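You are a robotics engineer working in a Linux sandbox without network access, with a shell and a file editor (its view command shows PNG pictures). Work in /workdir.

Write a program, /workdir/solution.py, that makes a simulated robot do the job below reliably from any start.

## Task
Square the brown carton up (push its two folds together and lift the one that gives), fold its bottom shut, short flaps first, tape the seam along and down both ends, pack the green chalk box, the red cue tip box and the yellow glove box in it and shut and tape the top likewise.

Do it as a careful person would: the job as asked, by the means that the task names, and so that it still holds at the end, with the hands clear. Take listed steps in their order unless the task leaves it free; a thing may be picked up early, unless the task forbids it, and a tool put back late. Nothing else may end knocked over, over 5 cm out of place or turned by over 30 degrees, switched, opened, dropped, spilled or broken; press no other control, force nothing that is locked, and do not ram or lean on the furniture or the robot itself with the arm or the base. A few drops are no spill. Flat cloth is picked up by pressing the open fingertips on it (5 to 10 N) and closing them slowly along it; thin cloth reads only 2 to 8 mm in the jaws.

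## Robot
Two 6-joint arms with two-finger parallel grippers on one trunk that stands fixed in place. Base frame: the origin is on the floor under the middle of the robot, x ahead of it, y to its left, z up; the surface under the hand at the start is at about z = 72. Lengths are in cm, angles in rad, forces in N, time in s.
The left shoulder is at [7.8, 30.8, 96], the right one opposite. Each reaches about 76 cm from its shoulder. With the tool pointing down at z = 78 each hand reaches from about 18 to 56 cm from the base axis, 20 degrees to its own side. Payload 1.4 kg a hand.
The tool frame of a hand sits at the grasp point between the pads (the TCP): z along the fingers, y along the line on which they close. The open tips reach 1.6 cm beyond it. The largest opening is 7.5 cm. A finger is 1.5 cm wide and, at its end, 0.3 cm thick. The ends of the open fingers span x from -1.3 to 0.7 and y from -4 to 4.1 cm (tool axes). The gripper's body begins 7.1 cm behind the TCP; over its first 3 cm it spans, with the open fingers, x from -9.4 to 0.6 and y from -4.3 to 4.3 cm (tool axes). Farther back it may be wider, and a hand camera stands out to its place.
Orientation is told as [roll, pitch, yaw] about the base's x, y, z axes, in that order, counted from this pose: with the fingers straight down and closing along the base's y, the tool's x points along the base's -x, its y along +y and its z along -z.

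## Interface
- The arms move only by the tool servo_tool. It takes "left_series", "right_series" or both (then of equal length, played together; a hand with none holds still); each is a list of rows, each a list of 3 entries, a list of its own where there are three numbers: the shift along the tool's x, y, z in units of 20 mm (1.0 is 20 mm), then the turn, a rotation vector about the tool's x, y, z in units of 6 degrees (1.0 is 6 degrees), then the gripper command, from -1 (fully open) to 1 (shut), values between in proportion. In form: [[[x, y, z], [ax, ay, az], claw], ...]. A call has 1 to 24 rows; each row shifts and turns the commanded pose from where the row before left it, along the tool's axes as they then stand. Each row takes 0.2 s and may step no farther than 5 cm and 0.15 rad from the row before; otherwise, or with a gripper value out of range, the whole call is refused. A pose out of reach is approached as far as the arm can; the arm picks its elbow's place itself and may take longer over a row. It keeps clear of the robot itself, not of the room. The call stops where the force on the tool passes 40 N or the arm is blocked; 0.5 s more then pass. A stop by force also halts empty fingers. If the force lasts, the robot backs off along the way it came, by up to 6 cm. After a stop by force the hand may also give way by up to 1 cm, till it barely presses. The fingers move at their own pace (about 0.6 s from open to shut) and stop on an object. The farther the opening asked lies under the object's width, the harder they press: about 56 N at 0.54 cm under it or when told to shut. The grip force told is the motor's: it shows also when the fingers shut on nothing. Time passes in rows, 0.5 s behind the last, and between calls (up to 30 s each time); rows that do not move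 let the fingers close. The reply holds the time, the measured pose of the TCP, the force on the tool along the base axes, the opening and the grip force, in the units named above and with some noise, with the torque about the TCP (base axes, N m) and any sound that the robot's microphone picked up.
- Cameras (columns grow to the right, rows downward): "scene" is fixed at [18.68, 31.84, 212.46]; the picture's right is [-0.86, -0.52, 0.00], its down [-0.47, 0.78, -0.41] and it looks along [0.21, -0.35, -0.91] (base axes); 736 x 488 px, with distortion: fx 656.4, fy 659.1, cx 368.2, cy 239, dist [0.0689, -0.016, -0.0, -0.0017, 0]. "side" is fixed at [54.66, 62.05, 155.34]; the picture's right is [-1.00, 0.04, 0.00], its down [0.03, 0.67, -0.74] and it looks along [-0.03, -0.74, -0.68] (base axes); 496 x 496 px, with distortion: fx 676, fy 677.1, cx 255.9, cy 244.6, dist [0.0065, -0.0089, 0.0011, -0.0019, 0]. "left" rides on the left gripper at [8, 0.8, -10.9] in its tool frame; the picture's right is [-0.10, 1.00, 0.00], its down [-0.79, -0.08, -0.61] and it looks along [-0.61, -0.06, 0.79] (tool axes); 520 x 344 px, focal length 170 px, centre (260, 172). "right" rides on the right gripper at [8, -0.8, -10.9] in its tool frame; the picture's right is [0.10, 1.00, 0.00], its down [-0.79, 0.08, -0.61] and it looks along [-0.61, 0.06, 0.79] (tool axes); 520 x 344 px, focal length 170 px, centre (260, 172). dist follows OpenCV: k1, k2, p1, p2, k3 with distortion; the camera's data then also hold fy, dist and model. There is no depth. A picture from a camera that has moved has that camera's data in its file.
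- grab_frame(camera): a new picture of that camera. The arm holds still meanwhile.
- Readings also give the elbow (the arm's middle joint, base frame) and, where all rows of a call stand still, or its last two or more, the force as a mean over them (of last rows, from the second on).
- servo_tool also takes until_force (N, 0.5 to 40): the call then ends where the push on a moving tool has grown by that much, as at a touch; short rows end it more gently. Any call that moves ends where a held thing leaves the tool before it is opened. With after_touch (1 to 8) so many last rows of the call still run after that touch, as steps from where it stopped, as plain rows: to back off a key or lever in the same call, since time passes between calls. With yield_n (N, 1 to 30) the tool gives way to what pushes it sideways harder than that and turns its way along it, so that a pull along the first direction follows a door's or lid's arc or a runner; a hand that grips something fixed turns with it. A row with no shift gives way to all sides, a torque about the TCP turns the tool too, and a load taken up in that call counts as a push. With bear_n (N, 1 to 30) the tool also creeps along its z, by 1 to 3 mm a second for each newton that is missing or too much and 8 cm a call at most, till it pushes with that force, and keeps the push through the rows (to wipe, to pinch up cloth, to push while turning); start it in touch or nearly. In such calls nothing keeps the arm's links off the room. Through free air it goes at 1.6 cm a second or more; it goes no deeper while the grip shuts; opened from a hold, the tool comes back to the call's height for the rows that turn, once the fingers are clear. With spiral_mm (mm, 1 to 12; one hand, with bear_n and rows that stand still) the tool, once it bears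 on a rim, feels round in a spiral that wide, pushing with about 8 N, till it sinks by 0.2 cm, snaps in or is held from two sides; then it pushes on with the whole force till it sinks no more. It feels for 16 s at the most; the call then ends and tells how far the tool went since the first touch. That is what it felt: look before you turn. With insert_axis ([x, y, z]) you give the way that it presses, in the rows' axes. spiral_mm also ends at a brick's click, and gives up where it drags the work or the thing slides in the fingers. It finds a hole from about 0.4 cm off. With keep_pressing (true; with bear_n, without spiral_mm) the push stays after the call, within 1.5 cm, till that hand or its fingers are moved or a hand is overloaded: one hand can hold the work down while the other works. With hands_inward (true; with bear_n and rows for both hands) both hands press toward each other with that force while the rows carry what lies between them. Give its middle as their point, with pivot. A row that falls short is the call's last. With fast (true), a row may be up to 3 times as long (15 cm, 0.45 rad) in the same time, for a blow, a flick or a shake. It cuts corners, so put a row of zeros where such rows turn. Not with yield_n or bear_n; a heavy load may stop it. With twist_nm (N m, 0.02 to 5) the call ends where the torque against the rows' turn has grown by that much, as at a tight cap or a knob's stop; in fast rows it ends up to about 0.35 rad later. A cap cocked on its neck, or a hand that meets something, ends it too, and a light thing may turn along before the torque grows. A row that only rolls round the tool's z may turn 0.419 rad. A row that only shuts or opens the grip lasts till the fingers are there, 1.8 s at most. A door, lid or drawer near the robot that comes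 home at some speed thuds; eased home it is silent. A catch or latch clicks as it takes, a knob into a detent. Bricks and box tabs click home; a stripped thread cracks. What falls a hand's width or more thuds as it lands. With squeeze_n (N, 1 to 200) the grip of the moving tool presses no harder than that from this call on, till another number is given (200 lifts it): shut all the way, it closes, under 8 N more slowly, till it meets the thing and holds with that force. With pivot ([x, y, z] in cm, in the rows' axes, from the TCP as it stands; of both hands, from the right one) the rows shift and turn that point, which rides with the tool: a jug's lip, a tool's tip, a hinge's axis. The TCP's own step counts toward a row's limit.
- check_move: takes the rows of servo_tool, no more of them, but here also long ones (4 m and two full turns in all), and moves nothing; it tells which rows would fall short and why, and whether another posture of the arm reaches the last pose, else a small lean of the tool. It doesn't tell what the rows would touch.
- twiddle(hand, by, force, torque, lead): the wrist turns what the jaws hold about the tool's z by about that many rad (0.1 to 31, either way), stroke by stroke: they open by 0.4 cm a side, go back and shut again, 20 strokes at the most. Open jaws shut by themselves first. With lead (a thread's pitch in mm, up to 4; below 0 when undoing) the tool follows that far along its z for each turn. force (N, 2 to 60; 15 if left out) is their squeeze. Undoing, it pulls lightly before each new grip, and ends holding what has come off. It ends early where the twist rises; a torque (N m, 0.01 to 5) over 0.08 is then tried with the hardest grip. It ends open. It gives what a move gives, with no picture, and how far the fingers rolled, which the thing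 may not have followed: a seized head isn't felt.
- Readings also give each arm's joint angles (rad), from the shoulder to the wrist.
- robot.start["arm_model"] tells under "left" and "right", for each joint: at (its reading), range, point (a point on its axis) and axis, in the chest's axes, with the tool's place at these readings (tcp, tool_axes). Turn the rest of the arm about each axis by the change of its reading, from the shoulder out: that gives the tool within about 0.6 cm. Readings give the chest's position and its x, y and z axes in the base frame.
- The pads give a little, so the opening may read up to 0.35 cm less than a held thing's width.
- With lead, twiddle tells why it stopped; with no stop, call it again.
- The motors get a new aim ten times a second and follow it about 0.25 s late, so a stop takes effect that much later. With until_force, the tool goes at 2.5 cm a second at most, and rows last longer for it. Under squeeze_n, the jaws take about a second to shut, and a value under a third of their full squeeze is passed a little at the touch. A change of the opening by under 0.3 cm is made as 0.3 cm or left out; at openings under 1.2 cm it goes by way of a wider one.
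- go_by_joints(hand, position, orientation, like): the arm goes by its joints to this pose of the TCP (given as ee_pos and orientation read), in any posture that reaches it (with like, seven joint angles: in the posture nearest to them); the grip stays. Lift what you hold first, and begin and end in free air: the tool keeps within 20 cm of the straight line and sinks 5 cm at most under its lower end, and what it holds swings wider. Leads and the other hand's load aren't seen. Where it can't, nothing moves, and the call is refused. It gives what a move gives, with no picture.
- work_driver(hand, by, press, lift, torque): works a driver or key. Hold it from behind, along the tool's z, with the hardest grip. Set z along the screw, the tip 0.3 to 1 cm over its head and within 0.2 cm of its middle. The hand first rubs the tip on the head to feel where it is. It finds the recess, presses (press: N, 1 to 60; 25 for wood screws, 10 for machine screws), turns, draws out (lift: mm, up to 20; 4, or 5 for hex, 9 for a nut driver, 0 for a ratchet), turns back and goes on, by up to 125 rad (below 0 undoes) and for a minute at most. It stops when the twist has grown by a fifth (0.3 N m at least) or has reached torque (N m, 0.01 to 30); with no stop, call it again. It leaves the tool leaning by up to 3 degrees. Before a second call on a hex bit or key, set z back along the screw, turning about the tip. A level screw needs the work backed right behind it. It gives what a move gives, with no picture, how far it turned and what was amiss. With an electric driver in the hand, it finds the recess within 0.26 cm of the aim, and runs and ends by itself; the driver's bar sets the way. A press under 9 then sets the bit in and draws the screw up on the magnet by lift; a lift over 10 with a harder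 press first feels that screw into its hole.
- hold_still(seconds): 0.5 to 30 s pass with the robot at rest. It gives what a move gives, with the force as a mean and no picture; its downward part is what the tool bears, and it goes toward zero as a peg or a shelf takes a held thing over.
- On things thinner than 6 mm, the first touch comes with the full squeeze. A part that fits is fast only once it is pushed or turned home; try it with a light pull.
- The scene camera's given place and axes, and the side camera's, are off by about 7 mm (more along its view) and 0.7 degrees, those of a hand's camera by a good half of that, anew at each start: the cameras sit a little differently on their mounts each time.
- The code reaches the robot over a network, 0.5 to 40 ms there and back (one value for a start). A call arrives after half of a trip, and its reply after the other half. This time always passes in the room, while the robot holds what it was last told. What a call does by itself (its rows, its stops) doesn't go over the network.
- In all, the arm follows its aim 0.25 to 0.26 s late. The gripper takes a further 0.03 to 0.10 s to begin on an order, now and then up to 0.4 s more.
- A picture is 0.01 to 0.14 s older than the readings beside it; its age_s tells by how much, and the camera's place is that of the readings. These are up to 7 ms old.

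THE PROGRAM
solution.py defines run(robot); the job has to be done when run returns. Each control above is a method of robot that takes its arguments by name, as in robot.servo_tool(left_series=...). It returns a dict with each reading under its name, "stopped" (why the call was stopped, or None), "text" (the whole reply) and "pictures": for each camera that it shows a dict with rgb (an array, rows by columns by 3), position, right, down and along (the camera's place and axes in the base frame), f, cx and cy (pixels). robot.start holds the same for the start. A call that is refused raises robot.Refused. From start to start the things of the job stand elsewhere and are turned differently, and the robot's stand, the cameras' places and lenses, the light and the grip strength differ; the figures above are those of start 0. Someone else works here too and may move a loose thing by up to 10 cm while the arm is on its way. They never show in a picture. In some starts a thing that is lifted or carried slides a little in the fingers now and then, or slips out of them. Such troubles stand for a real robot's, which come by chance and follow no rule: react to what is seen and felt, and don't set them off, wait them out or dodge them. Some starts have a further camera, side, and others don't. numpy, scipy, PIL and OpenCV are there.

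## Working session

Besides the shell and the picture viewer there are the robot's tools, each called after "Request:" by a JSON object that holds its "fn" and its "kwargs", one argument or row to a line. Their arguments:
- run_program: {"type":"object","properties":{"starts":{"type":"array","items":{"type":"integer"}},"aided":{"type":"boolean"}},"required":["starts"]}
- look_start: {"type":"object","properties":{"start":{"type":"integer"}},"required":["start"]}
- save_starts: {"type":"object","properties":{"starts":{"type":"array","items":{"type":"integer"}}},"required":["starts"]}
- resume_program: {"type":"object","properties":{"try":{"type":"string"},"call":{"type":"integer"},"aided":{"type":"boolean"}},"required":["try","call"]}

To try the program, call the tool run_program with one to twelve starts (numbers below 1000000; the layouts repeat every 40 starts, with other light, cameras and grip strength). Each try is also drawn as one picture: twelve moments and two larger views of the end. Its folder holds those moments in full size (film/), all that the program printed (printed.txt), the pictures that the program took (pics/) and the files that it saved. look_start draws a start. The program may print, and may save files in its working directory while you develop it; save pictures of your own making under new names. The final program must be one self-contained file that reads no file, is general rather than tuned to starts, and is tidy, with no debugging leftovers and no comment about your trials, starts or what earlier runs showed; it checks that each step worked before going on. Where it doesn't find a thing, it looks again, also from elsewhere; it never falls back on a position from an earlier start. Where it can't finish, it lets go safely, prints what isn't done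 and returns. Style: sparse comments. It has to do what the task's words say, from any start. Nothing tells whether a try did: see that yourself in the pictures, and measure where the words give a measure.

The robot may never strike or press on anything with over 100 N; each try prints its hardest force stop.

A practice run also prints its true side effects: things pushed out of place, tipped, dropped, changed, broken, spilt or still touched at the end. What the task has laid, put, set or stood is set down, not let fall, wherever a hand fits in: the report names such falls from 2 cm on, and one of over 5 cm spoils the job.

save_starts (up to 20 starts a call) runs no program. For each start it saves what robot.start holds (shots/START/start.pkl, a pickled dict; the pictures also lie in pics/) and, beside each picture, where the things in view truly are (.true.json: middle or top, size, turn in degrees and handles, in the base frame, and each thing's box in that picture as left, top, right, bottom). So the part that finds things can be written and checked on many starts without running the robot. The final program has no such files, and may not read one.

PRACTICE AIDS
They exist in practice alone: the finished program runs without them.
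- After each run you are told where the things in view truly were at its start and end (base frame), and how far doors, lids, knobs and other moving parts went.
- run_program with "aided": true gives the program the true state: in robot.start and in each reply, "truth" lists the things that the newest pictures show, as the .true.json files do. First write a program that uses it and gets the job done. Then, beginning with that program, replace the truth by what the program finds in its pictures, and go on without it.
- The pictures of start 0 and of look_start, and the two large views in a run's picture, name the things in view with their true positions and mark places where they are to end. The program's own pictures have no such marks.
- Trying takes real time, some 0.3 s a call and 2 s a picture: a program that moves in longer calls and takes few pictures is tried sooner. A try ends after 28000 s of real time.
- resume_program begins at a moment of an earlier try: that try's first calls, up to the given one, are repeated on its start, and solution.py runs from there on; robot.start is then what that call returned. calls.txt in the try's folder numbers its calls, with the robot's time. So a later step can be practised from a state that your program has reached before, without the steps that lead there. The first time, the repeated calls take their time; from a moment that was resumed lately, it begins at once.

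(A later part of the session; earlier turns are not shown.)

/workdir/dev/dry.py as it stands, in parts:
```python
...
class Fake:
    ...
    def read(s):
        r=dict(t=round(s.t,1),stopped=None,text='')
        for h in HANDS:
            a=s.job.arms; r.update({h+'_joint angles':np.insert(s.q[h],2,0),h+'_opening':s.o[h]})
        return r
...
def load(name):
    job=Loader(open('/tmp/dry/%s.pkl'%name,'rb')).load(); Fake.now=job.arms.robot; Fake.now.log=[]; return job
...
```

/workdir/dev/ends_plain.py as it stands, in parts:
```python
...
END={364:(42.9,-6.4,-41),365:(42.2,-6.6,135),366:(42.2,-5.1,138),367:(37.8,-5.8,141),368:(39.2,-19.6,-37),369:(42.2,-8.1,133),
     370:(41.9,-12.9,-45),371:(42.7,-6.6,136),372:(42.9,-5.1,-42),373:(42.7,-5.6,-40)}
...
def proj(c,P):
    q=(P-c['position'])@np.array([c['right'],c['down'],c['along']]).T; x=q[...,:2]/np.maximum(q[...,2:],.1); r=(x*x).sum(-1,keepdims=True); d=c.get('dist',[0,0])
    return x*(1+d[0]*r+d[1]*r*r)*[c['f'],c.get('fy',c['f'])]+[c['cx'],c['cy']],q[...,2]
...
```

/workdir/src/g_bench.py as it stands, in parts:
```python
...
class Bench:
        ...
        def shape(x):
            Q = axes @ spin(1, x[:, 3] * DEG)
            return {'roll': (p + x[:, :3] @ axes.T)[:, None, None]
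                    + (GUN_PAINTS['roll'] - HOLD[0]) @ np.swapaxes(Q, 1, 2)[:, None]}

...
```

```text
truly, at the end (base frame, cm): brown carton middle [41.4, -11.9, 77.2], turned 149.0 degrees; green chalk box middle [52.1, -4.5, 74.1], turned 145.0 degrees; brown carton inside top [45.4, -5.3, 72.8], turned 149.0 degrees; red cue tip box middle [47.2, -9.2, 74.2], turned 149.0 degrees; yellow glove box middle [41.3, -4.0, 75.5], turned 57.0 degrees; brown carton right top flap middle [39.3, -1.8, 81.9], turned to 90.0 degrees (shut 90.0, open 0.0); brown carton right wall middle [36.1, 0.3, 77.2], turned to 92.2 degrees (shut 90.0, open 0.0); brown carton front top flap middle [43.4, -8.6, 82.3], turned to 90.3 degrees (shut 90.0, open 0.0); brown carton back top flap middle [47.9, -2.3, 82.3], turned to 90.3 degrees (shut 90.0, open 0.0); carton leaflet middle [54.9, -37.1, 85.3], turned -148.0 degrees; red tape gun middle [13.9, -44.1, 74.9], turned -37.0 degrees; brown carton back wall middle [49.9, 1.0, 77.2], turned to 87.8 degrees (shut 90.0, open 0.0); brown carton left top flap middle [52.0, -9.1, 81.9], turned to 90.0 degrees (shut 90.0, open 0.0); brown carton front bottom flap middle [43.4, -8.6, 72.2], turned to 90.0 degrees (shut 90.0, open 0.0); brown carton back bottom flap middle [47.9, -2.3, 72.2], turned to 90.0 degrees (shut 90.0, open 0.0); brown carton left wall middle [55.2, -11.2, 77.2], turned to 92.2 degrees (shut 90.0, open 0.0)
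truly, parts that move: brown carton left bottom flap turns from 90 (shut) to 0 (open) degrees: 0 at the start, 0 to 90 on the way, 89.7 at the end; brown carton front bottom flap turns from 90 (shut) to 0 (open) degrees: 0 at the start, 0 to 90.2 on the way, 90 at the end; brown carton left wall turns from 90 (shut) to 0 (open) degrees: 2 at the start, 2 to 92.5 on the way, 92.2 at the end; brown carton back wall turns from 90 (shut) to 0 (open) degrees: 178 at the start, 87.5 to 178 on the way, 87.8 at the end; brown carton back bottom flap turns from 90 (shut) to 0 (open) degrees: 0 at the start, 0 to 90.3 on the way, 90 at the end; brown carton back top flap turns from 90 (shut) to 0 (open) degrees: 0 at the start, -11 to 90.3 on the way, 90.3 at the end; brown carton front top flap turns from 90 (shut) to 0 (open) degrees: 0 at the start, -12 to 90.3 on the way, 90.3 at the end; brown carton left top flap turns from 90 (shut) to 0 (open) degrees: 0 at the start, -0.1 to 144.5 on the way, 90 at the end
is now the measured one
Trouble: stopped in row 3 (right hand): the force on the tool passed its limit at 76 N (the readings are from after the stop); the commanded pose is now the measured one
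Trouble: stopped in row 3 (right hand): the force on the tool passed its limit at 57 N (the readings are from after the stop); the commanded pose is now the measured one
Trouble: stopped in row 3 (right hand): the force on the tool passed its limit at 78 N (the readings are from after the stop); the commanded pose is now the measured one
Trouble: stopped in row 3 (right hand): the force on the tool passed its limit at 79 N (the readings are from after the stop); the commanded pose is now the measured one
Trouble: stopped in row 3 (right hand): the force on the tool passed its limit at 78 N (the readings are from after the stop); the commanded pose is now the measured one
Trouble: stopped in row 3 (right hand): the force on the tool passed its limit at 58 N (the readings are from after the stop); the commanded pose is now the measured one
Trouble: stopped in row 3 (right hand): the force on the tool passed its limit at 58 N (the readings are from after the stop); the commanded pose is now the measured one
Trouble: stopped in row 5 (right hand): the force on the tool passed its limit at 65 N (the readings are from after the stop); the commanded pose is now the measured one
Trouble: stopped in row 6 (right hand): the force on the tool passed its limit at 68 N (the readings are from after the stop); the commanded pose is now the measured one
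Trouble: stopped in row 7 (right hand): the force on the tool passed its limit at 50 N (the readings are from after the stop); the commanded pose is now the measured one
Trouble: stopped in row 7 (right hand): the force on the tool passed its limit at 50 N (the readings are from after the stop); the commanded pose is now the measured one
Trouble: stopped in row 23 (left hand): the force on the tool passed its limit at 65 N (the readings are from after the stop); the commanded pose is now the measured one
Trouble: stopped in row 5 (left hand): the force on the tool passed its limit at 40 N (the readings are from after the stop); the commanded pose is now the measured one
Trouble: stopped in row 1 (left hand): the force on the tool passed its limit at 40 N (the readings are from after the stop); the commanded pose is now the measured one
Trouble: a flap does not go down
Trouble: a flap does not go down
The carton is packed and taped.

start 389: the program ran to its end; ended at 1415 s after 753 calls; force stops 0; side effects: none; picture: runs/140_start389/film.png
truly, at the start (base frame, cm): brown carton middle [42.0, -3.3, 72.2], turned -157.0 degrees; green chalk box middle [48.5, 15.1, 73.4], turned 127.0 degrees; brown carton inside top [40.3, 0.8, 79.8], turned -157.0 degrees; red cue tip box middle [61.2, 16.1, 73.5], turned 143.0 degrees; yellow glove box middle [71.3, 3.3, 73.7], turned -97.0 degrees; brown carton back top flap middle [31.6, -17.3, 73.1], turned to 0.0 degrees (shut 90.0, open 0.0); brown carton back wall middle [28.2, -9.1, 73.1], turned to 178.0 degrees (shut 90.0, open 0.0); brown carton front top flap middle [45.4, -11.5, 72.2], turned to 0.0 degrees (shut 90.0, open 0.0); brown carton left top flap middle [48.5, -9.8, 72.8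], turned to 0.0 degrees (shut 90.0, open 0.0); brown carton left wall middle [45.2, -2.0, 72.8], turned to 2.0 degrees (shut 90.0, open 0.0); brown carton back bottom flap middle [24.7, -0.9, 73.1], turned to 0.0 degrees (shut 90.0, open 0.0); red tape gun middle [20.2, -29.4, 74.9], turned -50.0 degrees; brown carton right bottom flap middle [21.7, -2.6, 72.4], turned to -0.0 degrees (shut 90.0, open 0.0); brown carton front bottom flap middle [38.6, 4.9, 72.2], turned to 0.0 degrees (shut 90.0, open 0.0); brown carton left bottom flap middle [42.0, 5.9, 72.8], turned to 0.0 degrees (shut 90.0, open 0.0); carton leaflet middle [60.7, -29.3, 85.3], turned -138.0 degrees
truly, at the end (base frame, cm): brown carton middle [33.1, -10.8, 77.2], turned 134.0 degrees; green chalk box middle [43.9, -6.3, 74.1], turned 134.0 degrees; brown carton inside top [38.7, -5.5, 72.8], turned 134.0 degrees; red cue tip box middle [39.7, -10.5, 74.2], turned 138.0 degrees; yellow glove box middle [39.4, -4.9, 77.2], turned 47.0 degrees; brown carton right top flap middle [33.5, 0.1, 81.7], turned to 93.5 degrees (shut 90.0, open 0.0); red tape gun middle [20.5, -29.2, 74.9], turned -64.0 degrees; brown carton back top flap middle [41.1, -2.4, 82.3], turned to 90.3 degrees (shut 90.0, open 0.0); brown carton right wall middle [30.7, 2.7, 77.2], turned to 87.9 degrees (shut 90.0, open 0.0); brown carton front top flap middle [35.9, -8.2, 82.3], turned to 90.3 degrees (shut 90.0, open 0.0); brown carton left top flap middle [43.5, -10.7, 81.9], turned to 90.0 degrees (shut 90.0, open 0.0); brown carton back wall middle [43.8, 0.2, 77.2], turned to 92.1 degrees (shut 90.0, open 0.0); brown carton left wall middle [46.3, -13.4, 77.2], turned to 87.9 degrees (shut 90.0, open 0.0); brown carton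 right bottom flap middle [33.5, 0.1, 72.5], turned to 89.7 degrees (shut 90.0, open 0.0); carton leaflet middle [60.7, -29.4, 85.3], turned -138.0 degrees; brown carton back bottom flap middle [41.1, -2.4, 72.2], turned to 90.0 degrees (shut 90.0, open 0.0)
truly, parts that move: brown carton back top flap turns from 90 (shut) to 0 (open) degrees: 0 at the start, 0 to 90.3 on the way, 90.3 at the end; brown carton back wall turns from 90 (shut) to 0 (open) degrees: 178 at the start, 45 to 178 on the way, 92.1 at the end; brown carton front top flap turns from 90 (shut) to 0 (open) degrees: 0 at the start, -0.7 to 90.3 on the way, 90.3 at the end; brown carton left top flap turns from 90 (shut) to 0 (open) degrees: 0 at the start, -0.4 to 144.1 on the way, 90 at the end; brown carton left wall turns from 90 (shut) to 0 (open) degrees: 2 at the start, 2 to 135 on the way, 87.9 at the end; brown carton back bottom flap turns from 90 (shut) to 0 (open) degrees: 0 at the start, -0.9 to 90.4 on the way, 90 at the end; brown carton right bottom flap turns from 90 (shut) to 0 (open) degrees: -0 at the start, -0 to 156.3 on the way, 89.7 at the end; brown carton front bottom flap turns from 90 (shut) to 0 (open) degrees: 0 at the start, -2.6 to 90.4 on the way, 90 at the end
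The carton is packed and taped.

start 390: the program ran to its end; ended at 1476 s after 797 calls; force stops 0; side effects: none; picture: runs/140_start390/film.png
truly, at the start (base frame, cm): brown carton middle [39.9, -10.7, 72.2], turned -158.0 degrees; green chalk box middle [44.4, 15.4, 73.4], turned -116.0 degrees; brown carton inside top [38.3, -6.6, 79.8], turned -158.0 degrees; red cue tip box middle [55.1, 5.3, 73.5], turned -124.0 degrees; yellow glove box middle [61.7, -3.5, 73.7], turned -147.0 degrees; brown carton back wall middle [26.0, -16.2, 73.1], turned to 178.0 degrees (shut 90.0, open 0.0); brown carton back bottom flap middle [22.7, -8.0, 73.1], turned to 0.0 degrees (shut 90.0, open 0.0); brown carton back top flap middle [29.2, -24.5, 73.1], turned to 0.0 degrees (shut 90.0, open 0.0); brown carton right bottom flap middle [19.6, -9.6, 72.4], turned to -0.0 degrees (shut 90.0, open 0.0); brown carton left wall middle [43.2, -9.4, 72.8], turned to 2.0 degrees (shut 90.0, open 0.0); brown carton front bottom flap middle [36.7, -2.5, 72.2], turned to 0.0 degrees (shut 90.0, open 0.0); brown carton front top flap middle [43.2, -19.0, 72.2], turned to 0.0 degrees (shut 90.0, open 0.0); brown carton left bottom flap middle [40.1, -1.5, 72.8], turned to 0.0 degrees (shut 90.0, open 0.0); brown carton left top flap middle [46.3, -17.3, 72.8], turned to 0.0 degrees (shut 90.0, open 0.0); carton leaflet middle [51.0, -36.0, 85.3], turned -136.0 degrees; red tape gun middle [8.5, -38.0, 74.9], turned -43.0 degrees
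truly, at the end (base frame, cm): brown carton middle [48.3, -0.1, 77.2], turned -42.0 degrees; green chalk box middle [47.6, -5.3, 74.1], turned 141.0 degrees; brown carton inside top [43.2, -5.8, 72.8], turned -42.0 degrees; red cue tip box middle [43.9, -10.3, 74.2], turned 139.0 degrees; yellow glove box middle [43.1, -5.5, 77.1], turned -128.0 degrees; brown carton left top flap middle [38.0, -0.9, 81.6], turned to 94.0 degrees (shut 90.0, open 0.0); carton leaflet middle [51.0, -36.0, 85.3], turned -136.0 degrees; brown carton left wall middle [35.0, 1.5, 77.2], turned to 87.9 degrees (shut 90.0, open 0.0); brown carton front top flap middle [45.7, -2.9, 82.3], turned to 90.2 degrees (shut 90.0, open 0.0); brown carton back top flap middle [41.0, -9.0, 82.3], turned to 90.3 degrees (shut 90.0, open 0.0); brown carton back wall middle [38.4, -11.8, 77.2], turned to 92.1 degrees (shut 90.0, open 0.0); red tape gun middle [9.7, -38.3, 74.9], turned -45.0 degrees; brown carton right top flap middle [48.8, -11.0, 81.9], turned to 90.0 degrees (shut 90.0, open 0.0); brown carton left bottom flap middle [38.0, -0.9, 72.5], turned to 89.7 degrees (shut 90.0, open 0.0); brown carton right wall middle [51.7, -13.4, 77.2], turned to 87.9 degrees (shut 90.0, open 0.0); brown carton front bottom flap middle [45.7, -2.9, 72.2], turned to 90.0 degrees (shut 90.0, open 0.0)
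truly, parts that move: brown carton back wall turns from 90 (shut) to 0 (open) degrees: 178 at the start, 45 to 178 on the way, 92.1 at the end; brown carton back bottom flap turns from 90 (shut) to 0 (open) degrees: 0 at the start, -2.3 to 90.3 on the way, 90 at the end; brown carton back top flap turns from 90 (shut) to 0 (open) degrees: 0 at the start, -1.4 to 90.3 on the way, 90.3 at the end; brown carton right bottom flap turns from 90 (shut) to 0 (open) degrees: -0 at the start, -1 to 150.3 on the way, 89.7 at the end; brown carton left wall turns from 90 (shut) to 0 (open) degrees: 2 at the start, 2 to 135 on the way, 87.9 at the end; brown carton front bottom flap turns from 90 (shut) to 0 (open) degrees: 0 at the start, -0.9 to 90.4 on the way, 90 at the end; brown carton front top flap turns from 90 (shut) to 0 (open) degrees: 0 at the start, -0.5 to 90.3 on the way, 90.2 at the end; brown carton left bottom flap turns from 90 (shut) to 0 (open) degrees: 0 at the start, 0 to 153.3 on the way, 89.7 at the end
The carton is packed and taped.

start 391: the program ran to its end; ended at 1314 s after 708 calls; force stops 0; side effects: none; picture: runs/140_start391/film.png
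truly, at the start (base frame, cm): brown carton middle [34.1, -11.4, 72.2], turned -141.0 degrees; green chalk box middle [43.1, 11.7, 73.4], turned -62.0 degrees; brown carton inside top [31.3, -7.9, 79.8], turned -141.0 degrees; red cue tip box middle [53.3, 2.3, 73.5], turned -23.0 degrees; yellow glove box middle [61.8, -6.3, 73.7], turned 73.0 degrees; brown carton left top flap middle [42.2, -15.8, 72.8], turned to 0.0 degrees (shut 90.0, open 0.0); brown carton front top flap middle [39.7, -18.3, 72.2], turned to 0.0 degrees (shut 90.0, open 0.0); brown carton left wall middle [36.9, -9.2, 72.8], turned to 2.0 degrees (shut 90.0, open 0.0); brown carton back top flap middle [28.0, -27.7, 73.1], turned to 0.0 degrees (shut 90.0, open 0.0); brown carton back wall middle [22.4, -20.7, 73.1], turned to 178.0 degrees (shut 90.0, open 0.0); brown carton left bottom flap middle [31.6, -2.5, 72.8], turned to 0.0 degrees (shut 90.0, open 0.0); brown carton front bottom flap middle [28.6, -4.4, 72.2], turned to 0.0 degrees (shut 90.0, open 0.0); brown carton back bottom flap middle [16.9, -13.8, 73.1], turned to 0.0 degrees (shut 90.0, open 0.0); carton leaflet middle [60.6, -38.9, 85.3], turned -143.0 degrees; red tape gun middle [13.4, -37.9, 74.9], turned -60.0 degrees
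truly, at the end (base frame, cm): brown carton middle [35.4, -11.6, 77.2], turned 135.0 degrees; green chalk box middle [45.4, -5.7, 74.1], turned -40.0 degrees; brown carton inside top [40.9, -6.2, 72.8], turned 135.0 degrees; red cue tip box middle [41.3, -10.5, 74.2], turned -45.0 degrees; yellow glove box middle [40.6, -5.3, 77.1], turned 46.0 degrees; brown carton right top flap middle [35.6, -0.7, 81.8], turned to 91.3 degrees (shut 90.0, open 0.0); brown carton front top flap middle [38.1, -8.9, 82.3], turned to 90.3 degrees (shut 90.0, open 0.0); brown carton right wall middle [32.8, 2.0, 77.2], turned to 87.8 degrees (shut 90.0, open 0.0); brown carton back top flap middle [43.2, -3.1, 82.3], turned to 90.3 degrees (shut 90.0, open 0.0); brown carton left top flap middle [45.8, -11.3, 81.9], turned to 90.1 degrees (shut 90.0, open 0.0); red tape gun middle [15.0, -38.8, 74.9], turned -61.0 degrees; brown carton back wall middle [46.0, -0.4, 77.2], turned to 92.2 degrees (shut 90.0, open 0.0); brown carton left wall middle [48.6, -13.9, 77.2], turned to 87.8 degrees (shut 90.0, open 0.0); carton leaflet middle [60.6, -38.9, 85.3], turned -143.0 degrees; brown carton front bottom flap middle [38.1, -8.9, 72.2], turned to 90.0 degrees (shut 90.0, open 0.0); brown carton left bottom flap middle [45.8, -11.3, 72.5], turned to 89.7 degrees (shut 90.0, open 0.0)
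truly, parts that move: brown carton left top flap turns from 90 (shut) to 0 (open) degrees: 0 at the start, 0 to 144 on the way, 90.1 at the end; brown carton front top flap turns from 90 (shut) to 0 (open) degrees: 0 at the start, -2.3 to 90.3 on the way, 90.3 at the end; brown carton left wall turns from 90 (shut) to 0 (open) degrees: 2 at the start, 2 to 135 on the way, 87.8 at the end; brown carton back top flap turns from 90 (shut) to 0 (open) degrees: 0 at the start, -1.1 to 90.3 on the way, 90.3 at the end; brown carton back wall turns from 90 (shut) to 0 (open) degrees: 178 at the start, 45 to 178 on the way, 92.2 at the end; brown carton left bottom flap turns from 90 (shut) to 0 (open) degrees: 0 at the start, -0.9 to 159.3 on the way, 89.7 at the end; brown carton front bottom flap turns from 90 (shut) to 0 (open) degrees: 0 at the start, 0 to 90.5 on the way, 90 at the end; brown carton back bottom flap turns from 90 (shut) to 0 (open) degrees: 0 at the start, -1.2 to 90.5 on the way, 90 at the end
The carton is packed and taped.

start 392: the program ran to its end; ended at 1222 s after 666 calls; force stops 0; side effects: none; picture: runs/140_start392/film.png
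truly, at the start (base frame, cm): brown carton middle [42.2, -7.9, 72.2], turned -127.0 degrees; green chalk box middle [51.8, 16.5, 73.4], turned 35.0 degrees; brown carton inside top [38.6, -5.3, 79.8], turned -127.0 degrees; red cue tip box middle [63.4, 7.8, 73.5], turned 98.0 degrees; yellow glove box middle [69.5, -6.6, 73.7], turned 60.0 degrees; brown carton back wall middle [33.2, -20.0, 73.1], turned to 178.0 degrees (shut 90.0, open 0.0); brown carton back top flap middle [40.3, -25.3, 73.1], turned to 0.0 degrees (shut 90.0, open 0.0); brown carton back bottom flap middle [26.1, -14.7, 73.1], turned to 0.0 degrees (shut 90.0, open 0.0); brown carton left wall middle [44.3, -5.1, 72.8], turned to 2.0 degrees (shut 90.0, open 0.0); brown carton front top flap middle [49.3, -13.2, 72.2], turned to 0.0 degrees (shut 90.0, open 0.0); brown carton front bottom flap middle [35.0, -2.6, 72.2], turned to 0.0 degrees (shut 90.0, open 0.0); brown carton left top flap middle [51.1, -10.2, 72.8], turned to 0.0 degrees (shut 90.0, open 0.0); brown carton left bottom flap middle [37.5, 0.0, 72.8], turned to 0.0 degrees (shut 90.0, open 0.0); red tape gun middle [18.2, -37.6, 74.9], turned -69.0 degrees; carton leaflet middle [70.4, -34.4, 85.3], turned -130.0 degrees
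truly, at the end (base frame, cm): brown carton middle [37.0, -11.7, 77.3], turned 136.0 degrees; green chalk box middle [46.3, -5.7, 74.1], turned -41.0 degrees; brown carton inside top [42.4, -6.2, 72.8], turned 136.0 degrees; red cue tip box middle [42.7, -10.5, 74.2], turned 134.0 degrees; yellow glove box middle [41.8, -5.4, 77.1], turned 48.0 degrees; brown carton right top flap middle [37.0, -0.7, 81.7], turned to 92.8 degrees (shut 90.0, open 0.0); red tape gun middle [18.3, -37.7, 74.9], turned -61.0 degrees; brown carton right wall middle [34.2, 1.8, 77.3], turned to 87.7 degrees (shut 90.0, open 0.0); brown carton front top flap middle [39.7, -9.0, 82.3], turned to 90.3 degrees (shut 90.0, open 0.0); brown carton back top flap middle [44.7, -3.0, 82.3], turned to 90.2 degrees (shut 90.0, open 0.0); brown carton left top flap middle [47.3, -11.3, 81.9], turned to 90.0 degrees (shut 90.0, open 0.0); brown carton back wall middle [47.4, -0.3, 77.2], turned to 92.3 degrees (shut 90.0, open 0.0); brown carton left wall middle [50.2, -13.8, 77.3], turned to 87.7 degrees (shut 90.0, open 0.0); brown carton right bottom flap middle [37.0, -0.8, 72.6], turned to 90.4 degrees (shut 90.0, open 0.0); brown carton front bottom flap middle [39.7, -9.0, 72.2], turned to 89.9 degrees (shut 90.0, open 0.0); brown carton back bottom flap middle [44.7, -3.1, 72.2], turned to 89.9 degrees (shut 90.0, open 0.0)
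truly, parts that move: brown carton back wall turns from 90 (shut) to 0 (open) degrees: 178 at the start, 45 to 178 on the way, 92.3 at the end; brown carton back top flap turns from 90 (shut) to 0 (open) degrees: 0 at the start, 0 to 90.3 on the way, 90.2 at the end; brown carton back bottom flap turns from 90 (shut) to 0 (open) degrees: 0 at the start, -1 to 90.4 on the way, 89.9 at the end; brown carton left wall turns from 90 (shut) to 0 (open) degrees: 2 at the start, 2 to 135 on the way, 87.7 at the end; brown carton front top flap turns from 90 (shut) to 0 (open) degrees: 0 at the start, -1.7 to 90.3 on the way, 90.3 at the end; brown carton front bottom flap turns from 90 (shut) to 0 (open) degrees: 0 at the start, -1.6 to 90.3 on the way, 89.9 at the end; brown carton left top flap turns from 90 (shut) to 0 (open) degrees: 0 at the start, -0.4 to 144.1 on the way, 90 at the end; brown carton left bottom flap turns from 90 (shut) to 0 (open) degrees: 0 at the start, -1.8 to 152 on the way, 89.7 at the end
The carton is packed and taped.
```

```bash
cd /workdir; cp solution.py solution_run140.bak; rm -rf /tmp/src_run140; cp -r src /tmp/src_run140; cat dev/ends_plain.py; cut -c1-110 runs/140_start388/printed.txt | uniq -c | head -50
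```

```text
"""top and both end walls of the finished cartons of a plain run, from its pictures and the true end poses"""
import cv2,glob,json,numpy as np
END={364:(42.9,-6.4,-41),365:(42.2,-6.6,135),366:(42.2,-5.1,138),367:(37.8,-5.8,141),368:(39.2,-19.6,-37),369:(42.2,-8.1,133),
     370:(41.9,-12.9,-45),371:(42.7,-6.6,136),372:(42.9,-5.1,-42),373:(42.7,-5.6,-40)}
Z=np.array([0,0,1.]); tiles=[]
def proj(c,P):
    q=(P-c['position'])@np.array([c['right'],c['down'],c['along']]).T; x=q[...,:2]/np.maximum(q[...,2:],.1); r=(x*x).sum(-1,keepdims=True); d=c.get('dist',[0,0])
    return x*(1+d[0]*r+d[1]*r*r)*[c['f'],c.get('fy',c['f'])]+[c['cx'],c['cy']],q[...,2]
for n,(x,y,a) in END.items():
    a=np.radians(a%180); u=np.array([np.cos(a),np.sin(a),0]); w=np.cross(Z,u); at=np.array([x,y,72.]); F=sorted(glob.glob(f'/workdir/runs/136_start{n}/pics/*.json'))
    def best(files,p,e1,e2,nrm,h1,h2):
        out=(-1,np.zeros((130,170,3),np.uint8),0)
        for k,f in files:
            c=json.load(open(f)); s,t=np.meshgrid(np.linspace(-h1,h1,170),np.linspace(h2,-h2,130)); px,z=proj(c,p+s[...,None]*e1+t[...,None]*e2); v=c['position']-p
            if v@nrm<=0: continue
            rgb=cv2.imread(f[:-4]+'png'); ok=(((px>0)&(px<rgb.shape[1::-1])).all(-1)&(z>1)).mean(); im=cv2.remap(rgb,np.float32(px),None,1)
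            q=v@nrm/(v@v)*c['f']*ok**3*(im[...,2]>1.25*im[...,0]+3.).mean()**2
            if q>out[0]: out=q,im,k
        return out
    def taped(f):
        c=json.load(open(f)); rgb=cv2.imread(f[:-4]+'png').astype(float); g=lambda o:cv2.remap(rgb,np.float32(proj(c,at+10.6*Z+np.linspace(-8,8,9)[None,:,None]*u+o*w)[0]),None,1)[0]
        m,s=g(0),(g(5)+g(-5))/2; return ((m[:,0]/(m[:,2]+1)-s[:,0]/(s[:,2]+1)<-.08)&(m[:,2]>.85*s[:,2])&(m[:,2]>90)&(m[:,1]<.8*m[:,2])).mean()>.85
    N=[int(f.split('/')[-1].split('_')[0]) for f in F]; first=np.flatnonzero(np.diff(N)>=27)[-1]+1; files=list(enumerate(F))[first:]
    for tag,args in (('top',(at+10.6*Z,u,w,Z,14,10.7)),('near',(at+5.2*Z+11.4*u,w,Z,u,9.2,7)),('far',(at+5.2*Z-11.4*u,-w,Z,-u,9.2,7))):
        im=best(files,*args)[1]; im=np.uint8(np.clip(im*(150/max(np.median(im[...,2]),20)),0,255)); cv2.putText(im,f'{n} {tag}',(2,12),0,.45,(0,255,0),1); tiles.append(im)
import os
F=[f for f in sorted(glob.glob('/workdir/runs/136_start373/pics/*_scene.png')) if 540<=int(f[-13:-10])<=580]
for f in F[:6]:
    im=cv2.resize(cv2.imread(f)[40:340,230:620],(170,130),interpolation=cv2.INTER_AREA); cv2.putText(im,f[-13:-10],(2,12),0,.45,(0,255,0),1); tiles.append(im)
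tiles+=[0*tiles[0]]*(-len(tiles)%9); cv2.imwrite('/workdir/v/a.jpg',np.vstack([np.hstack(tiles[i:i+9]) for i in range(0,len(tiles),9)]))
      1 Trouble: stopped in row 10 (right hand): the force on the tool passed its limit at 40 N (the readings are from
      1 Trouble: stopped in row 4 (right hand): the force on the tool passed its limit at 47 N (the readings are from 
      2 Trouble: stopped in row 3 (right hand): the force on the tool passed its limit at 54 N (the readings are from 
      1 Trouble: stopped in row 15 (right hand): the arm was blocked (hand on something outside); the commanded pose i
      1 Trouble: stopped in row 4 (right hand): the force on the tool passed its limit at 50 N (the readings are from 
      1 Trouble: stopped in row 3 (right hand): the force on the tool passed its limit at 83 N (the readings are from 
      1 Trouble: stopped in row 3 (right hand): the force on the tool passed its limit at 76 N (the readings are from 
      1 Trouble: stopped in row 3 (right hand): the force on the tool passed its limit at 57 N (the readings are from 
      1 Trouble: stopped in row 3 (right hand): the force on the tool passed its limit at 78 N (the readings are from 
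      1 Trouble: stopped in row 3 (right hand): the force on the tool passed its limit at 79 N (the readings are from 
      1 Trouble: stopped in row 3 (right hand): the force on the tool passed its limit at 78 N (the readings are from 
      2 Trouble: stopped in row 3 (right hand): the force on the tool passed its limit at 58 N (the readings are from 
      1 Trouble: stopped in row 5 (right hand): the force on the tool passed its limit at 65 N (the readings are from 
      1 Trouble: stopped in row 6 (right hand): the force on the tool passed its limit at 68 N (the readings are from 
      2 Trouble: stopped in row 7 (right hand): the force on the tool passed its limit at 50 N (the readings are from 
      1 Trouble: stopped in row 23 (left hand): the force on the tool passed its limit at 65 N (the readings are from 
      1 Trouble: stopped in row 5 (left hand): the force on the tool passed its limit at 40 N (the readings are from a
      1 Trouble: stopped in row 1 (left hand): the force on the tool passed its limit at 40 N (the readings are from a
      2 Trouble: a flap does not go down
      1 The carton is packed and taped.
```

View /workdir/runs/140_start388/film.png

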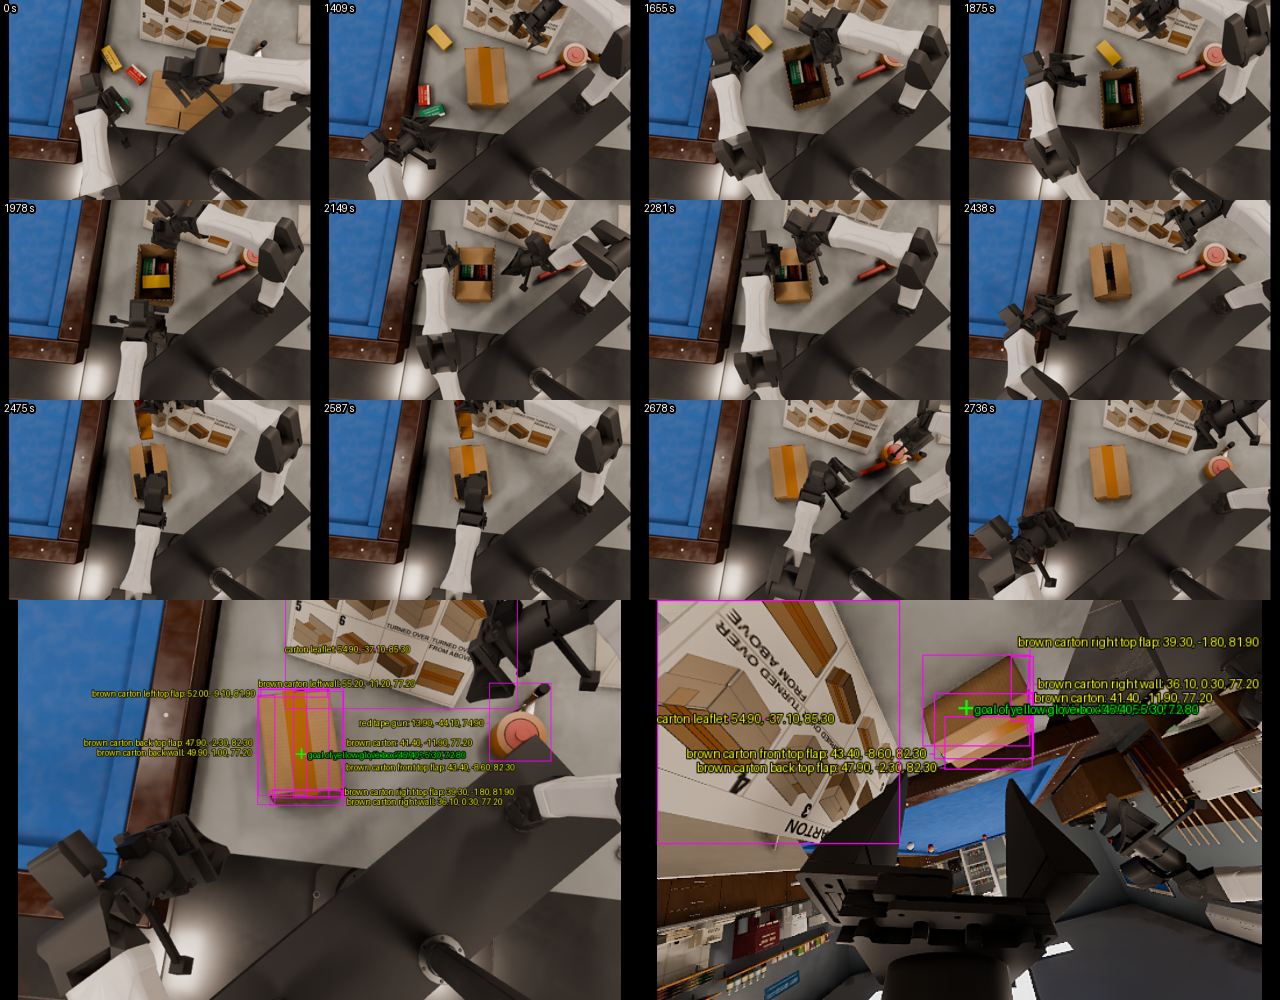

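```bash
cd /workdir; python3 - <<'E'
s=open('dev/ends_plain.py').read()
a=s.index('END={'); b=s.index('Z=np.array')
s=s[:a]+"END={382:(42.7,-17.2,-39),383:(42.4,-6.6,137),384:(42.0,-5.1,-46),385:(42.8,-5.1,-43),387:(42.0,-5.2,-41),388:(45.4,-5.3,149),389:(38.7,-5.5,134),390:(43.2,-5.8,-42),391:(40.9,-6.2,135),392:(42.4,-6.2,136)}\n"+s[b:]
s=s.replace('136_start{n}','140_start{n}')
a=s.index('import os\n'); b=s.index('tiles+=[0*')
open('dev/ends_plain.py','w').write(s[:a]+s[b:])
E
python3 dev/ends_plain.py; ls runs/140_start388/pics | grep scene.png | tr '\n' ' ' | sed 's/_scene.png//g'; echo; head -3 runs/140_start388/calls.txt; ls runs/140_start388/film | tr '\n' ' '; grep -n hold_still runs/140_start388/calls.txt | awk '{print $1":"$2}' | cut -d: -f2- | tr '\n' ' '
```

```text
000 066 071 081 087 1000 1005 1011 1018 1024 1037 103 1041 1053 1060 1064 107 1082 1092 1107 1117 1122 1132 1137 1142 1154 1159 1165 1174 117 1180 1186 1195 1200 1205 1212 1224 122 1236 1242 1280 1285 1296 1302 1328 1332 1343 1350 1368 1374 1400 1406 1424 1430 143 1441 1447 1476 1483 1500 1506 1522 1527 1532 1542 1579 1584 1590 1600 161 1639 1645 1649 1662 1667 1676 179 194 199 219 237 255 272 288 304 320 336 352 366 371 380 385 398 415 434 453 461 471 475 484 493 498 507 511 520 525 534 539 548 555 576 581 592 597 610 614 627 634 666 672 689 695 711 717 722 733 739 750 754 763 767 772 784 824 830 834 839 851 891 897 909 914 929 934 938 947 952 957 966 972 985 990 
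1 1.6 s servo_tool
2 2.5 s servo_tool
3 3.3 s go_by_joints
00_0s.png 01_1409s.png 02_1655s.png 03_1875s.png 04_1978s.png 05_2149s.png 06_2281s.png 07_2438s.png 08_2475s.png 09_2587s.png 10_2678s.png 11_2736s.png 109:206.6 126:226.0 143:244.8 158:263.1 181:293.7 198:313.9 215:332.9 232:363.4 248:380.1 264:398.7 280:416.2 296:433.8 312:451.4 326:466.7 374:533.1 393:555.0 412:576.2 458:636.9 537:771.4 540:783.5 557:825.8 629:960.8 652:1005.1 675:1048.4 1037:1708.2 1064:1744.2 1235:2018.1 1237:2020.3 1290:2105.4 1326:2157.9 1362:2219.1 1383:2249.9 1436:2342.2 1461:2384.9 1484:2429.5 
```

View /workdir/v/a.jpg

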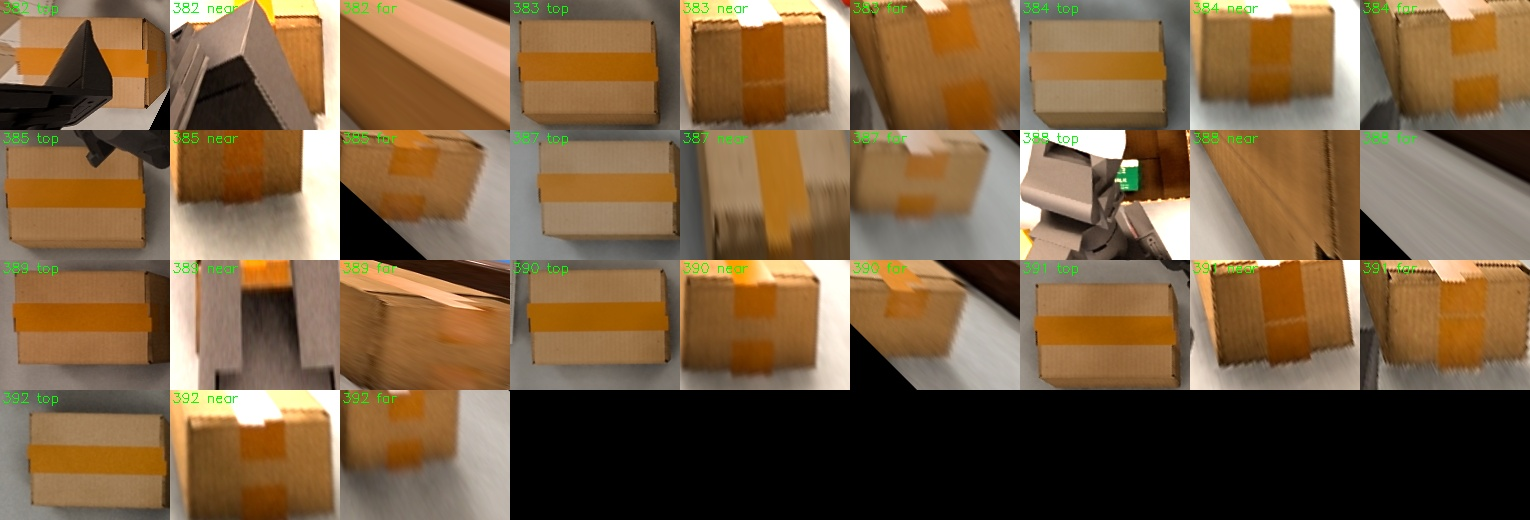

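```bash
cd /workdir; cat > /tmp/e4.py <<'E'
import cv2,glob,json,numpy as np
src=open('/workdir/dev/ends_plain.py').read(); exec(src[:src.index('for n,(x,y,a)')])
for n in (382,387,388,389):
    x,y,a=END[n]; a=np.radians(a%180); u=np.array([np.cos(a),np.sin(a),0]); w=np.cross(Z,u); at=np.array([x,y,72.])
    num=lambda f:int(f.split('/')[-1].split('_')[0])
    F=sorted(glob.glob(f'/workdir/runs/140_start{n}/pics/*.json'),key=num); N=[num(f) for f in F]
    F=F[np.flatnonzero(np.diff(N)>=27)[-1]+1:]
    for tag,(p,e1,nrm) in (('near',(at+5.2*Z+11.4*u,w,u)),('far',(at+5.2*Z-11.4*u,-w,-u))):
        res=[]
        for f in F:
            c=json.load(open(f)); s,t=np.meshgrid(np.linspace(-11,11,190),np.linspace(8.5,-8.5,146)); px,z=proj(c,p+s[...,None]*e1+t[...,None]*Z); v=c['position']-p
            if v@nrm<=0: continue
            rgb=cv2.imread(f[:-4]+'png'); ok=(((px>0)&(px<rgb.shape[1::-1])).all(-1)&(z>1)).mean(); im=cv2.remap(rgb,np.float32(px),None,1)
            res.append((v@nrm/(v@v)*c['f']*ok**3*(im[...,2]>1.25*im[...,0]+3.).mean()**2,num(f),im))
        res.sort(key=lambda r:-r[0]); res=(res+[(0,0,np.zeros((146,190,3),np.uint8))]*4)[:4]
        for _,k,im in res:
            im=np.uint8(np.clip(im*(140/max(np.median(im[...,2]),40)),0,255)); cv2.putText(im,f'{n} {tag} {k}',(2,12),0,.45,(0,255,0),1); tiles.append(im)
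cv2.imwrite('/workdir/v/a.jpg',np.vstack([np.hstack(tiles[i:i+8]) for i in range(0,len(tiles),8)]))
P='/workdir/runs/140_start388/pics/'; ims=[]
for k in (103,117,143,219,352,371):
    for j,cam in ((k,'scene'),(k-1,'right'),(k-2,'left')):
        im=cv2.resize(cv2.imread(P+f'{j:03d}_{cam}.png'),(390,258)); cv2.putText(im,f'{j} {cam}',(2,14),0,.5,(0,255,0),1); ims.append(im)
ims=[ims[i] for i in (0,3,6,9, 1,4,7,10, 12,13,15,16)]
cv2.imwrite('/workdir/v/b.jpg',np.vstack([np.hstack(ims[i:i+4]) for i in range(0,12,4)]))
for k in (102,116,121,142,160,218,351,370): print(k,json.load(open(P+f'{k:03d}_right.json'))['position'],json.load(open(P+f'{k:03d}_right.json'))['along'])
E
python3 /tmp/e4.py
```

```text
102 [39.44, -4.9, 98.44] [0.6525, 0.2016, -0.7304]
116 [47.61, -19.68, 92.55] [0.9443, 0.2607, -0.2009]
121 [57.49, 11.18, 81.62] [0.5884, -0.7618, -0.2711]
142 [63.3, 1.2, 78.51] [0.5862, -0.768, -0.258]
160 [62.55, 1.06, 77.95] [0.6253, -0.7503, -0.2149]
218 [65.14, -1.59, 78.08] [0.576, -0.7852, -0.2275]
351 [62.56, -2.99, 76.84] [0.7301, -0.6685, -0.1415]
370 [61.99, -3.26, 76.32] [0.7507, -0.6529, -0.1005]
```

View /workdir/v/a.jpg

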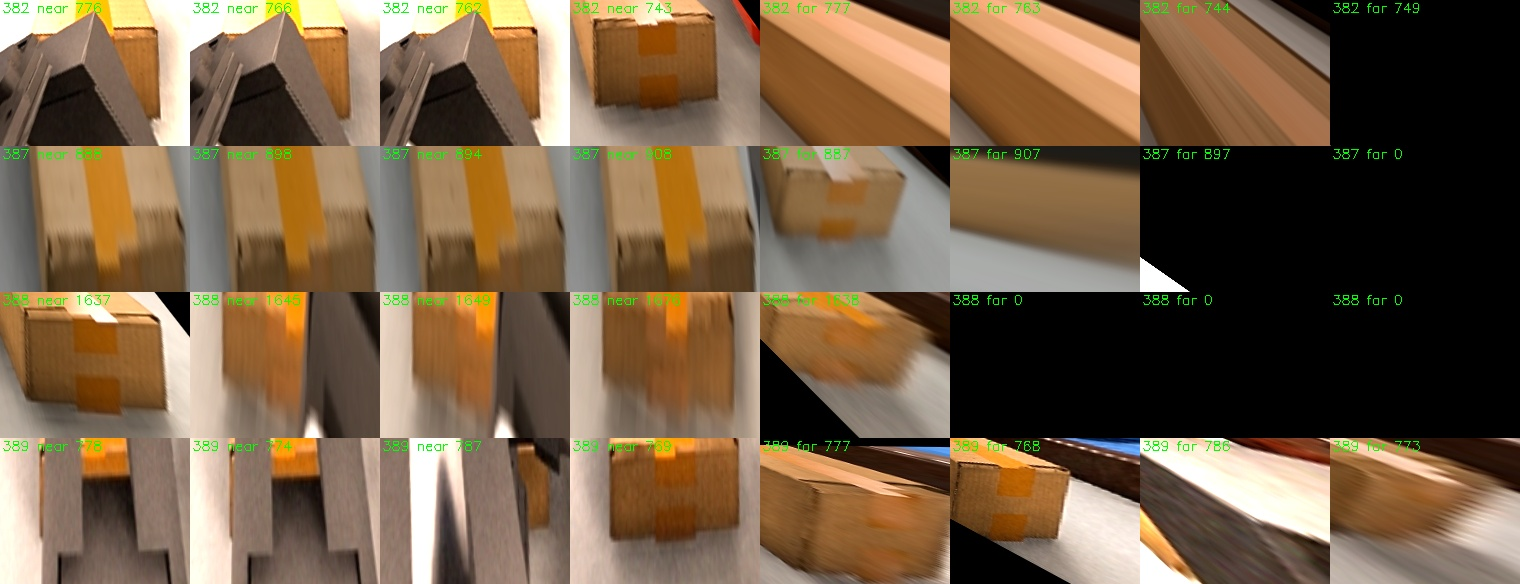

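View /workdir/v/b.jpg

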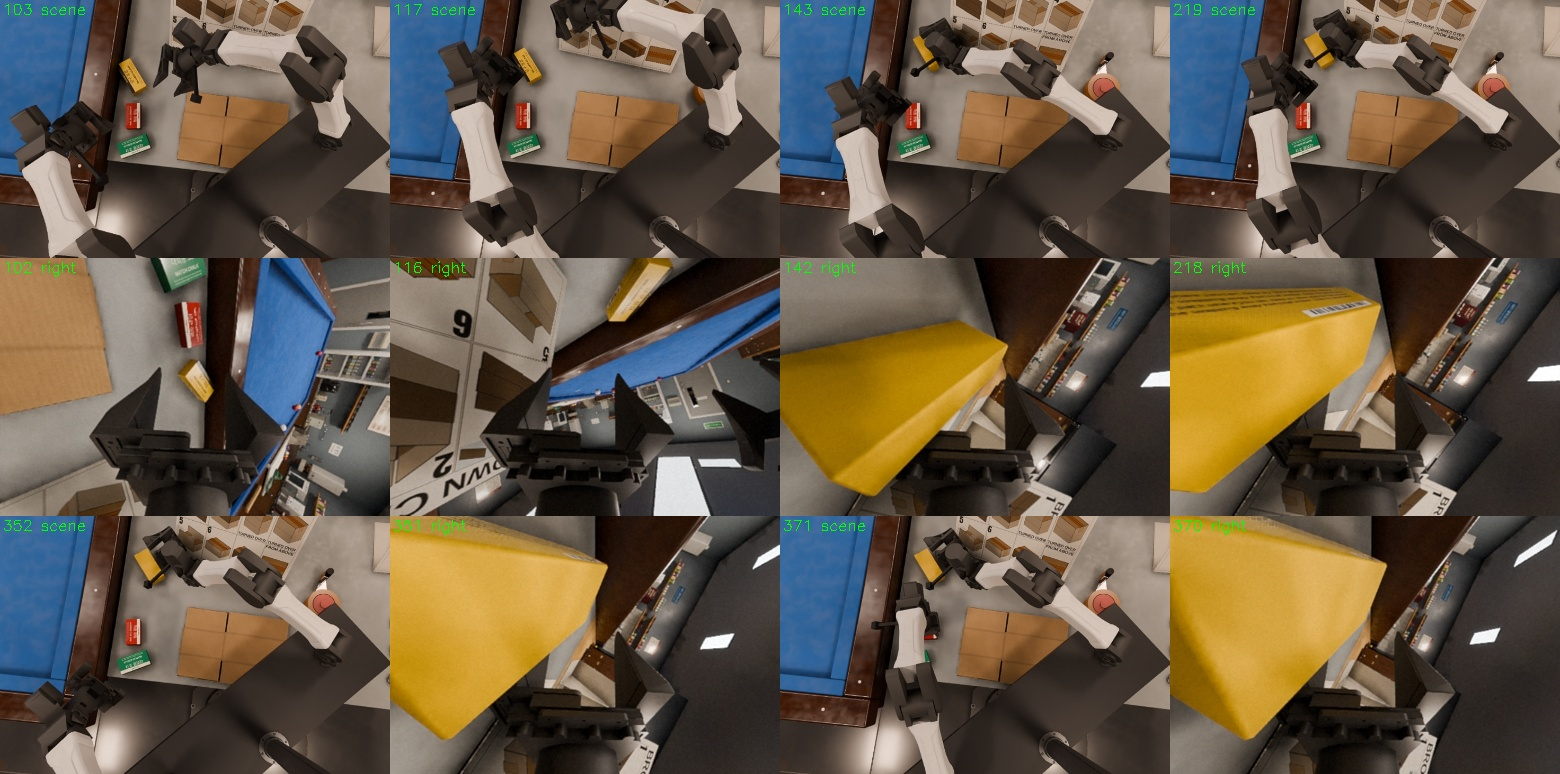

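```bash
cd /workdir; grep -n "def tacky" -A8 src/*.py; grep -n "def tcp" -A8 src/*.py; cat > /tmp/a2.py <<'E'
import json,numpy as np
np.set_printoptions(precision=2,suppress=True)
P='/workdir/runs/140_start388/pics/'
M=np.array([[.10,1,0],[-.79,.08,-.61],[-.61,.06,.79]]); M/=np.linalg.norm(M,axis=1,keepdims=True)
for k in (121,142,160,178,218,254,303,351,370,379):
    c=json.load(open(P+f'{k:03d}_right.json')); A=np.array([c['right'],c['down'],c['along']]); R=A.T@M
    p=np.array(c['position'])-R@[8,-.8,-10.9]
    print(k,'tcp',p,'x',R[:,0],'y',R[:,1],'z',R[:,2],'tips',p+R@[0,3.75,1.6],p+R@[0,-3.75,1.6])
E
python3 /tmp/a2.py
```

```text
src/a_geo.py:100:def tacky(R):
src/a_geo.py-101-    """Those orientations in which a fingertip bears down with its pad; leaning onto one of its edges, it slides."""
src/a_geo.py-102-    return R[abs(R[..., 2, 0]) < -.62 * R[..., 2, 2]]
src/a_geo.py-103-
src/a_geo.py-104-
src/a_geo.py-105-def near(R, most):
src/a_geo.py-106-    """Orientations within so many degrees of R, and what share of that each is off."""
src/a_geo.py-107-    grid = np.transpose(combinations(*[np.linspace(-1, 1, 9)] * 3))
src/a_geo.py-108-    grid = grid[norm(grid, axis=1) <= 1]
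src/a_geo.py:274:def tcp(point, R, push=None):
src/a_geo.py-275-    """The TCP that puts the fingertips at a point; with a push, the corner of them that leads."""
src/a_geo.py-276-    if push is None:
src/a_geo.py-277-        return point - R @ TIP
src/a_geo.py-278-    lead = np.clip(4 * apply(np.swapaxes(R, -1, -2), unit(push)), -1, 1) * [.75, .3, 0]
src/a_geo.py-279-    return point - apply(R, lead + TIP)
src/a_geo.py-280-
src/a_geo.py-281-
src/a_geo.py-282-TIP_EDGES = np.array([[x, y * (.3 + .15 * up), 1.6 - up] for up in np.arange(0, 4, .15) for x in (.6, -.9 - up) for y in (1, -1)])
121 tcp [65.58  1.02 77.78] x [ 0.08  0.96 -0.28] y [0.65 0.16 0.74] z [ 0.75 -0.24 -0.61] tips [69.23  1.24 79.58] [64.35  0.04 74.02]
142 tcp [71.38 -9.04 74.87] x [ 0.13  0.97 -0.22] y [0.59 0.1  0.81] z [ 0.8  -0.23 -0.55] tips [74.85 -9.05 77.  ] [70.46 -9.78 70.96]
160 tcp [71.17 -8.93 74.9 ] x [ 0.12  0.97 -0.21] y [0.53 0.12 0.84] z [ 0.84 -0.21 -0.5 ] tips [74.49 -8.83 77.25] [70.53 -9.72 70.95]
178 tcp [70.92 -8.97 74.81] x [ 0.11  0.98 -0.21] y [0.47 0.13 0.87] z [ 0.88 -0.19 -0.44] tips [74.07 -8.77 77.39] [70.58 -9.78 70.83]
218 tcp [ 73.09 -12.07  74.85] x [ 0.16  0.96 -0.24] y [0.57 0.11 0.81] z [ 0.8  -0.26 -0.53] tips [ 76.52 -12.08  77.04] [ 72.22 -12.9   70.95]
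254 tcp [ 72.58 -12.24  74.87] x [ 0.13  0.97 -0.21] y [0.46 0.12 0.88] z [ 0.88 -0.21 -0.43] tips [ 75.7  -12.12  77.49] [ 72.26 -13.05  70.89]
303 tcp [ 72.57 -11.98  74.83] x [ 0.06  0.98 -0.22] y [0.44 0.17 0.88] z [ 0.89 -0.15 -0.42] tips [ 75.66 -11.59  77.46] [ 72.33 -12.87  70.86]
351 tcp [ 72.58 -11.86  74.78] x [ 0.    0.97 -0.25] y [0.45 0.22 0.86] z [ 0.89 -0.12 -0.44] tips [ 75.7  -11.22  77.32] [ 72.31 -12.89  70.84]
370 tcp [ 72.3  -11.92  74.83] x [ 0.    0.97 -0.24] y [0.39 0.22 0.89] z [ 0.92 -0.1  -0.38] tips [ 75.23 -11.24  77.57] [ 72.29 -12.9   70.87]
379 tcp [ 72.41 -11.9   74.79] x [-0.01  0.97 -0.25] y [0.4  0.23 0.89] z [ 0.91 -0.09 -0.39] tips [ 75.37 -11.18  77.49] [ 72.37 -12.91  70.85]
```

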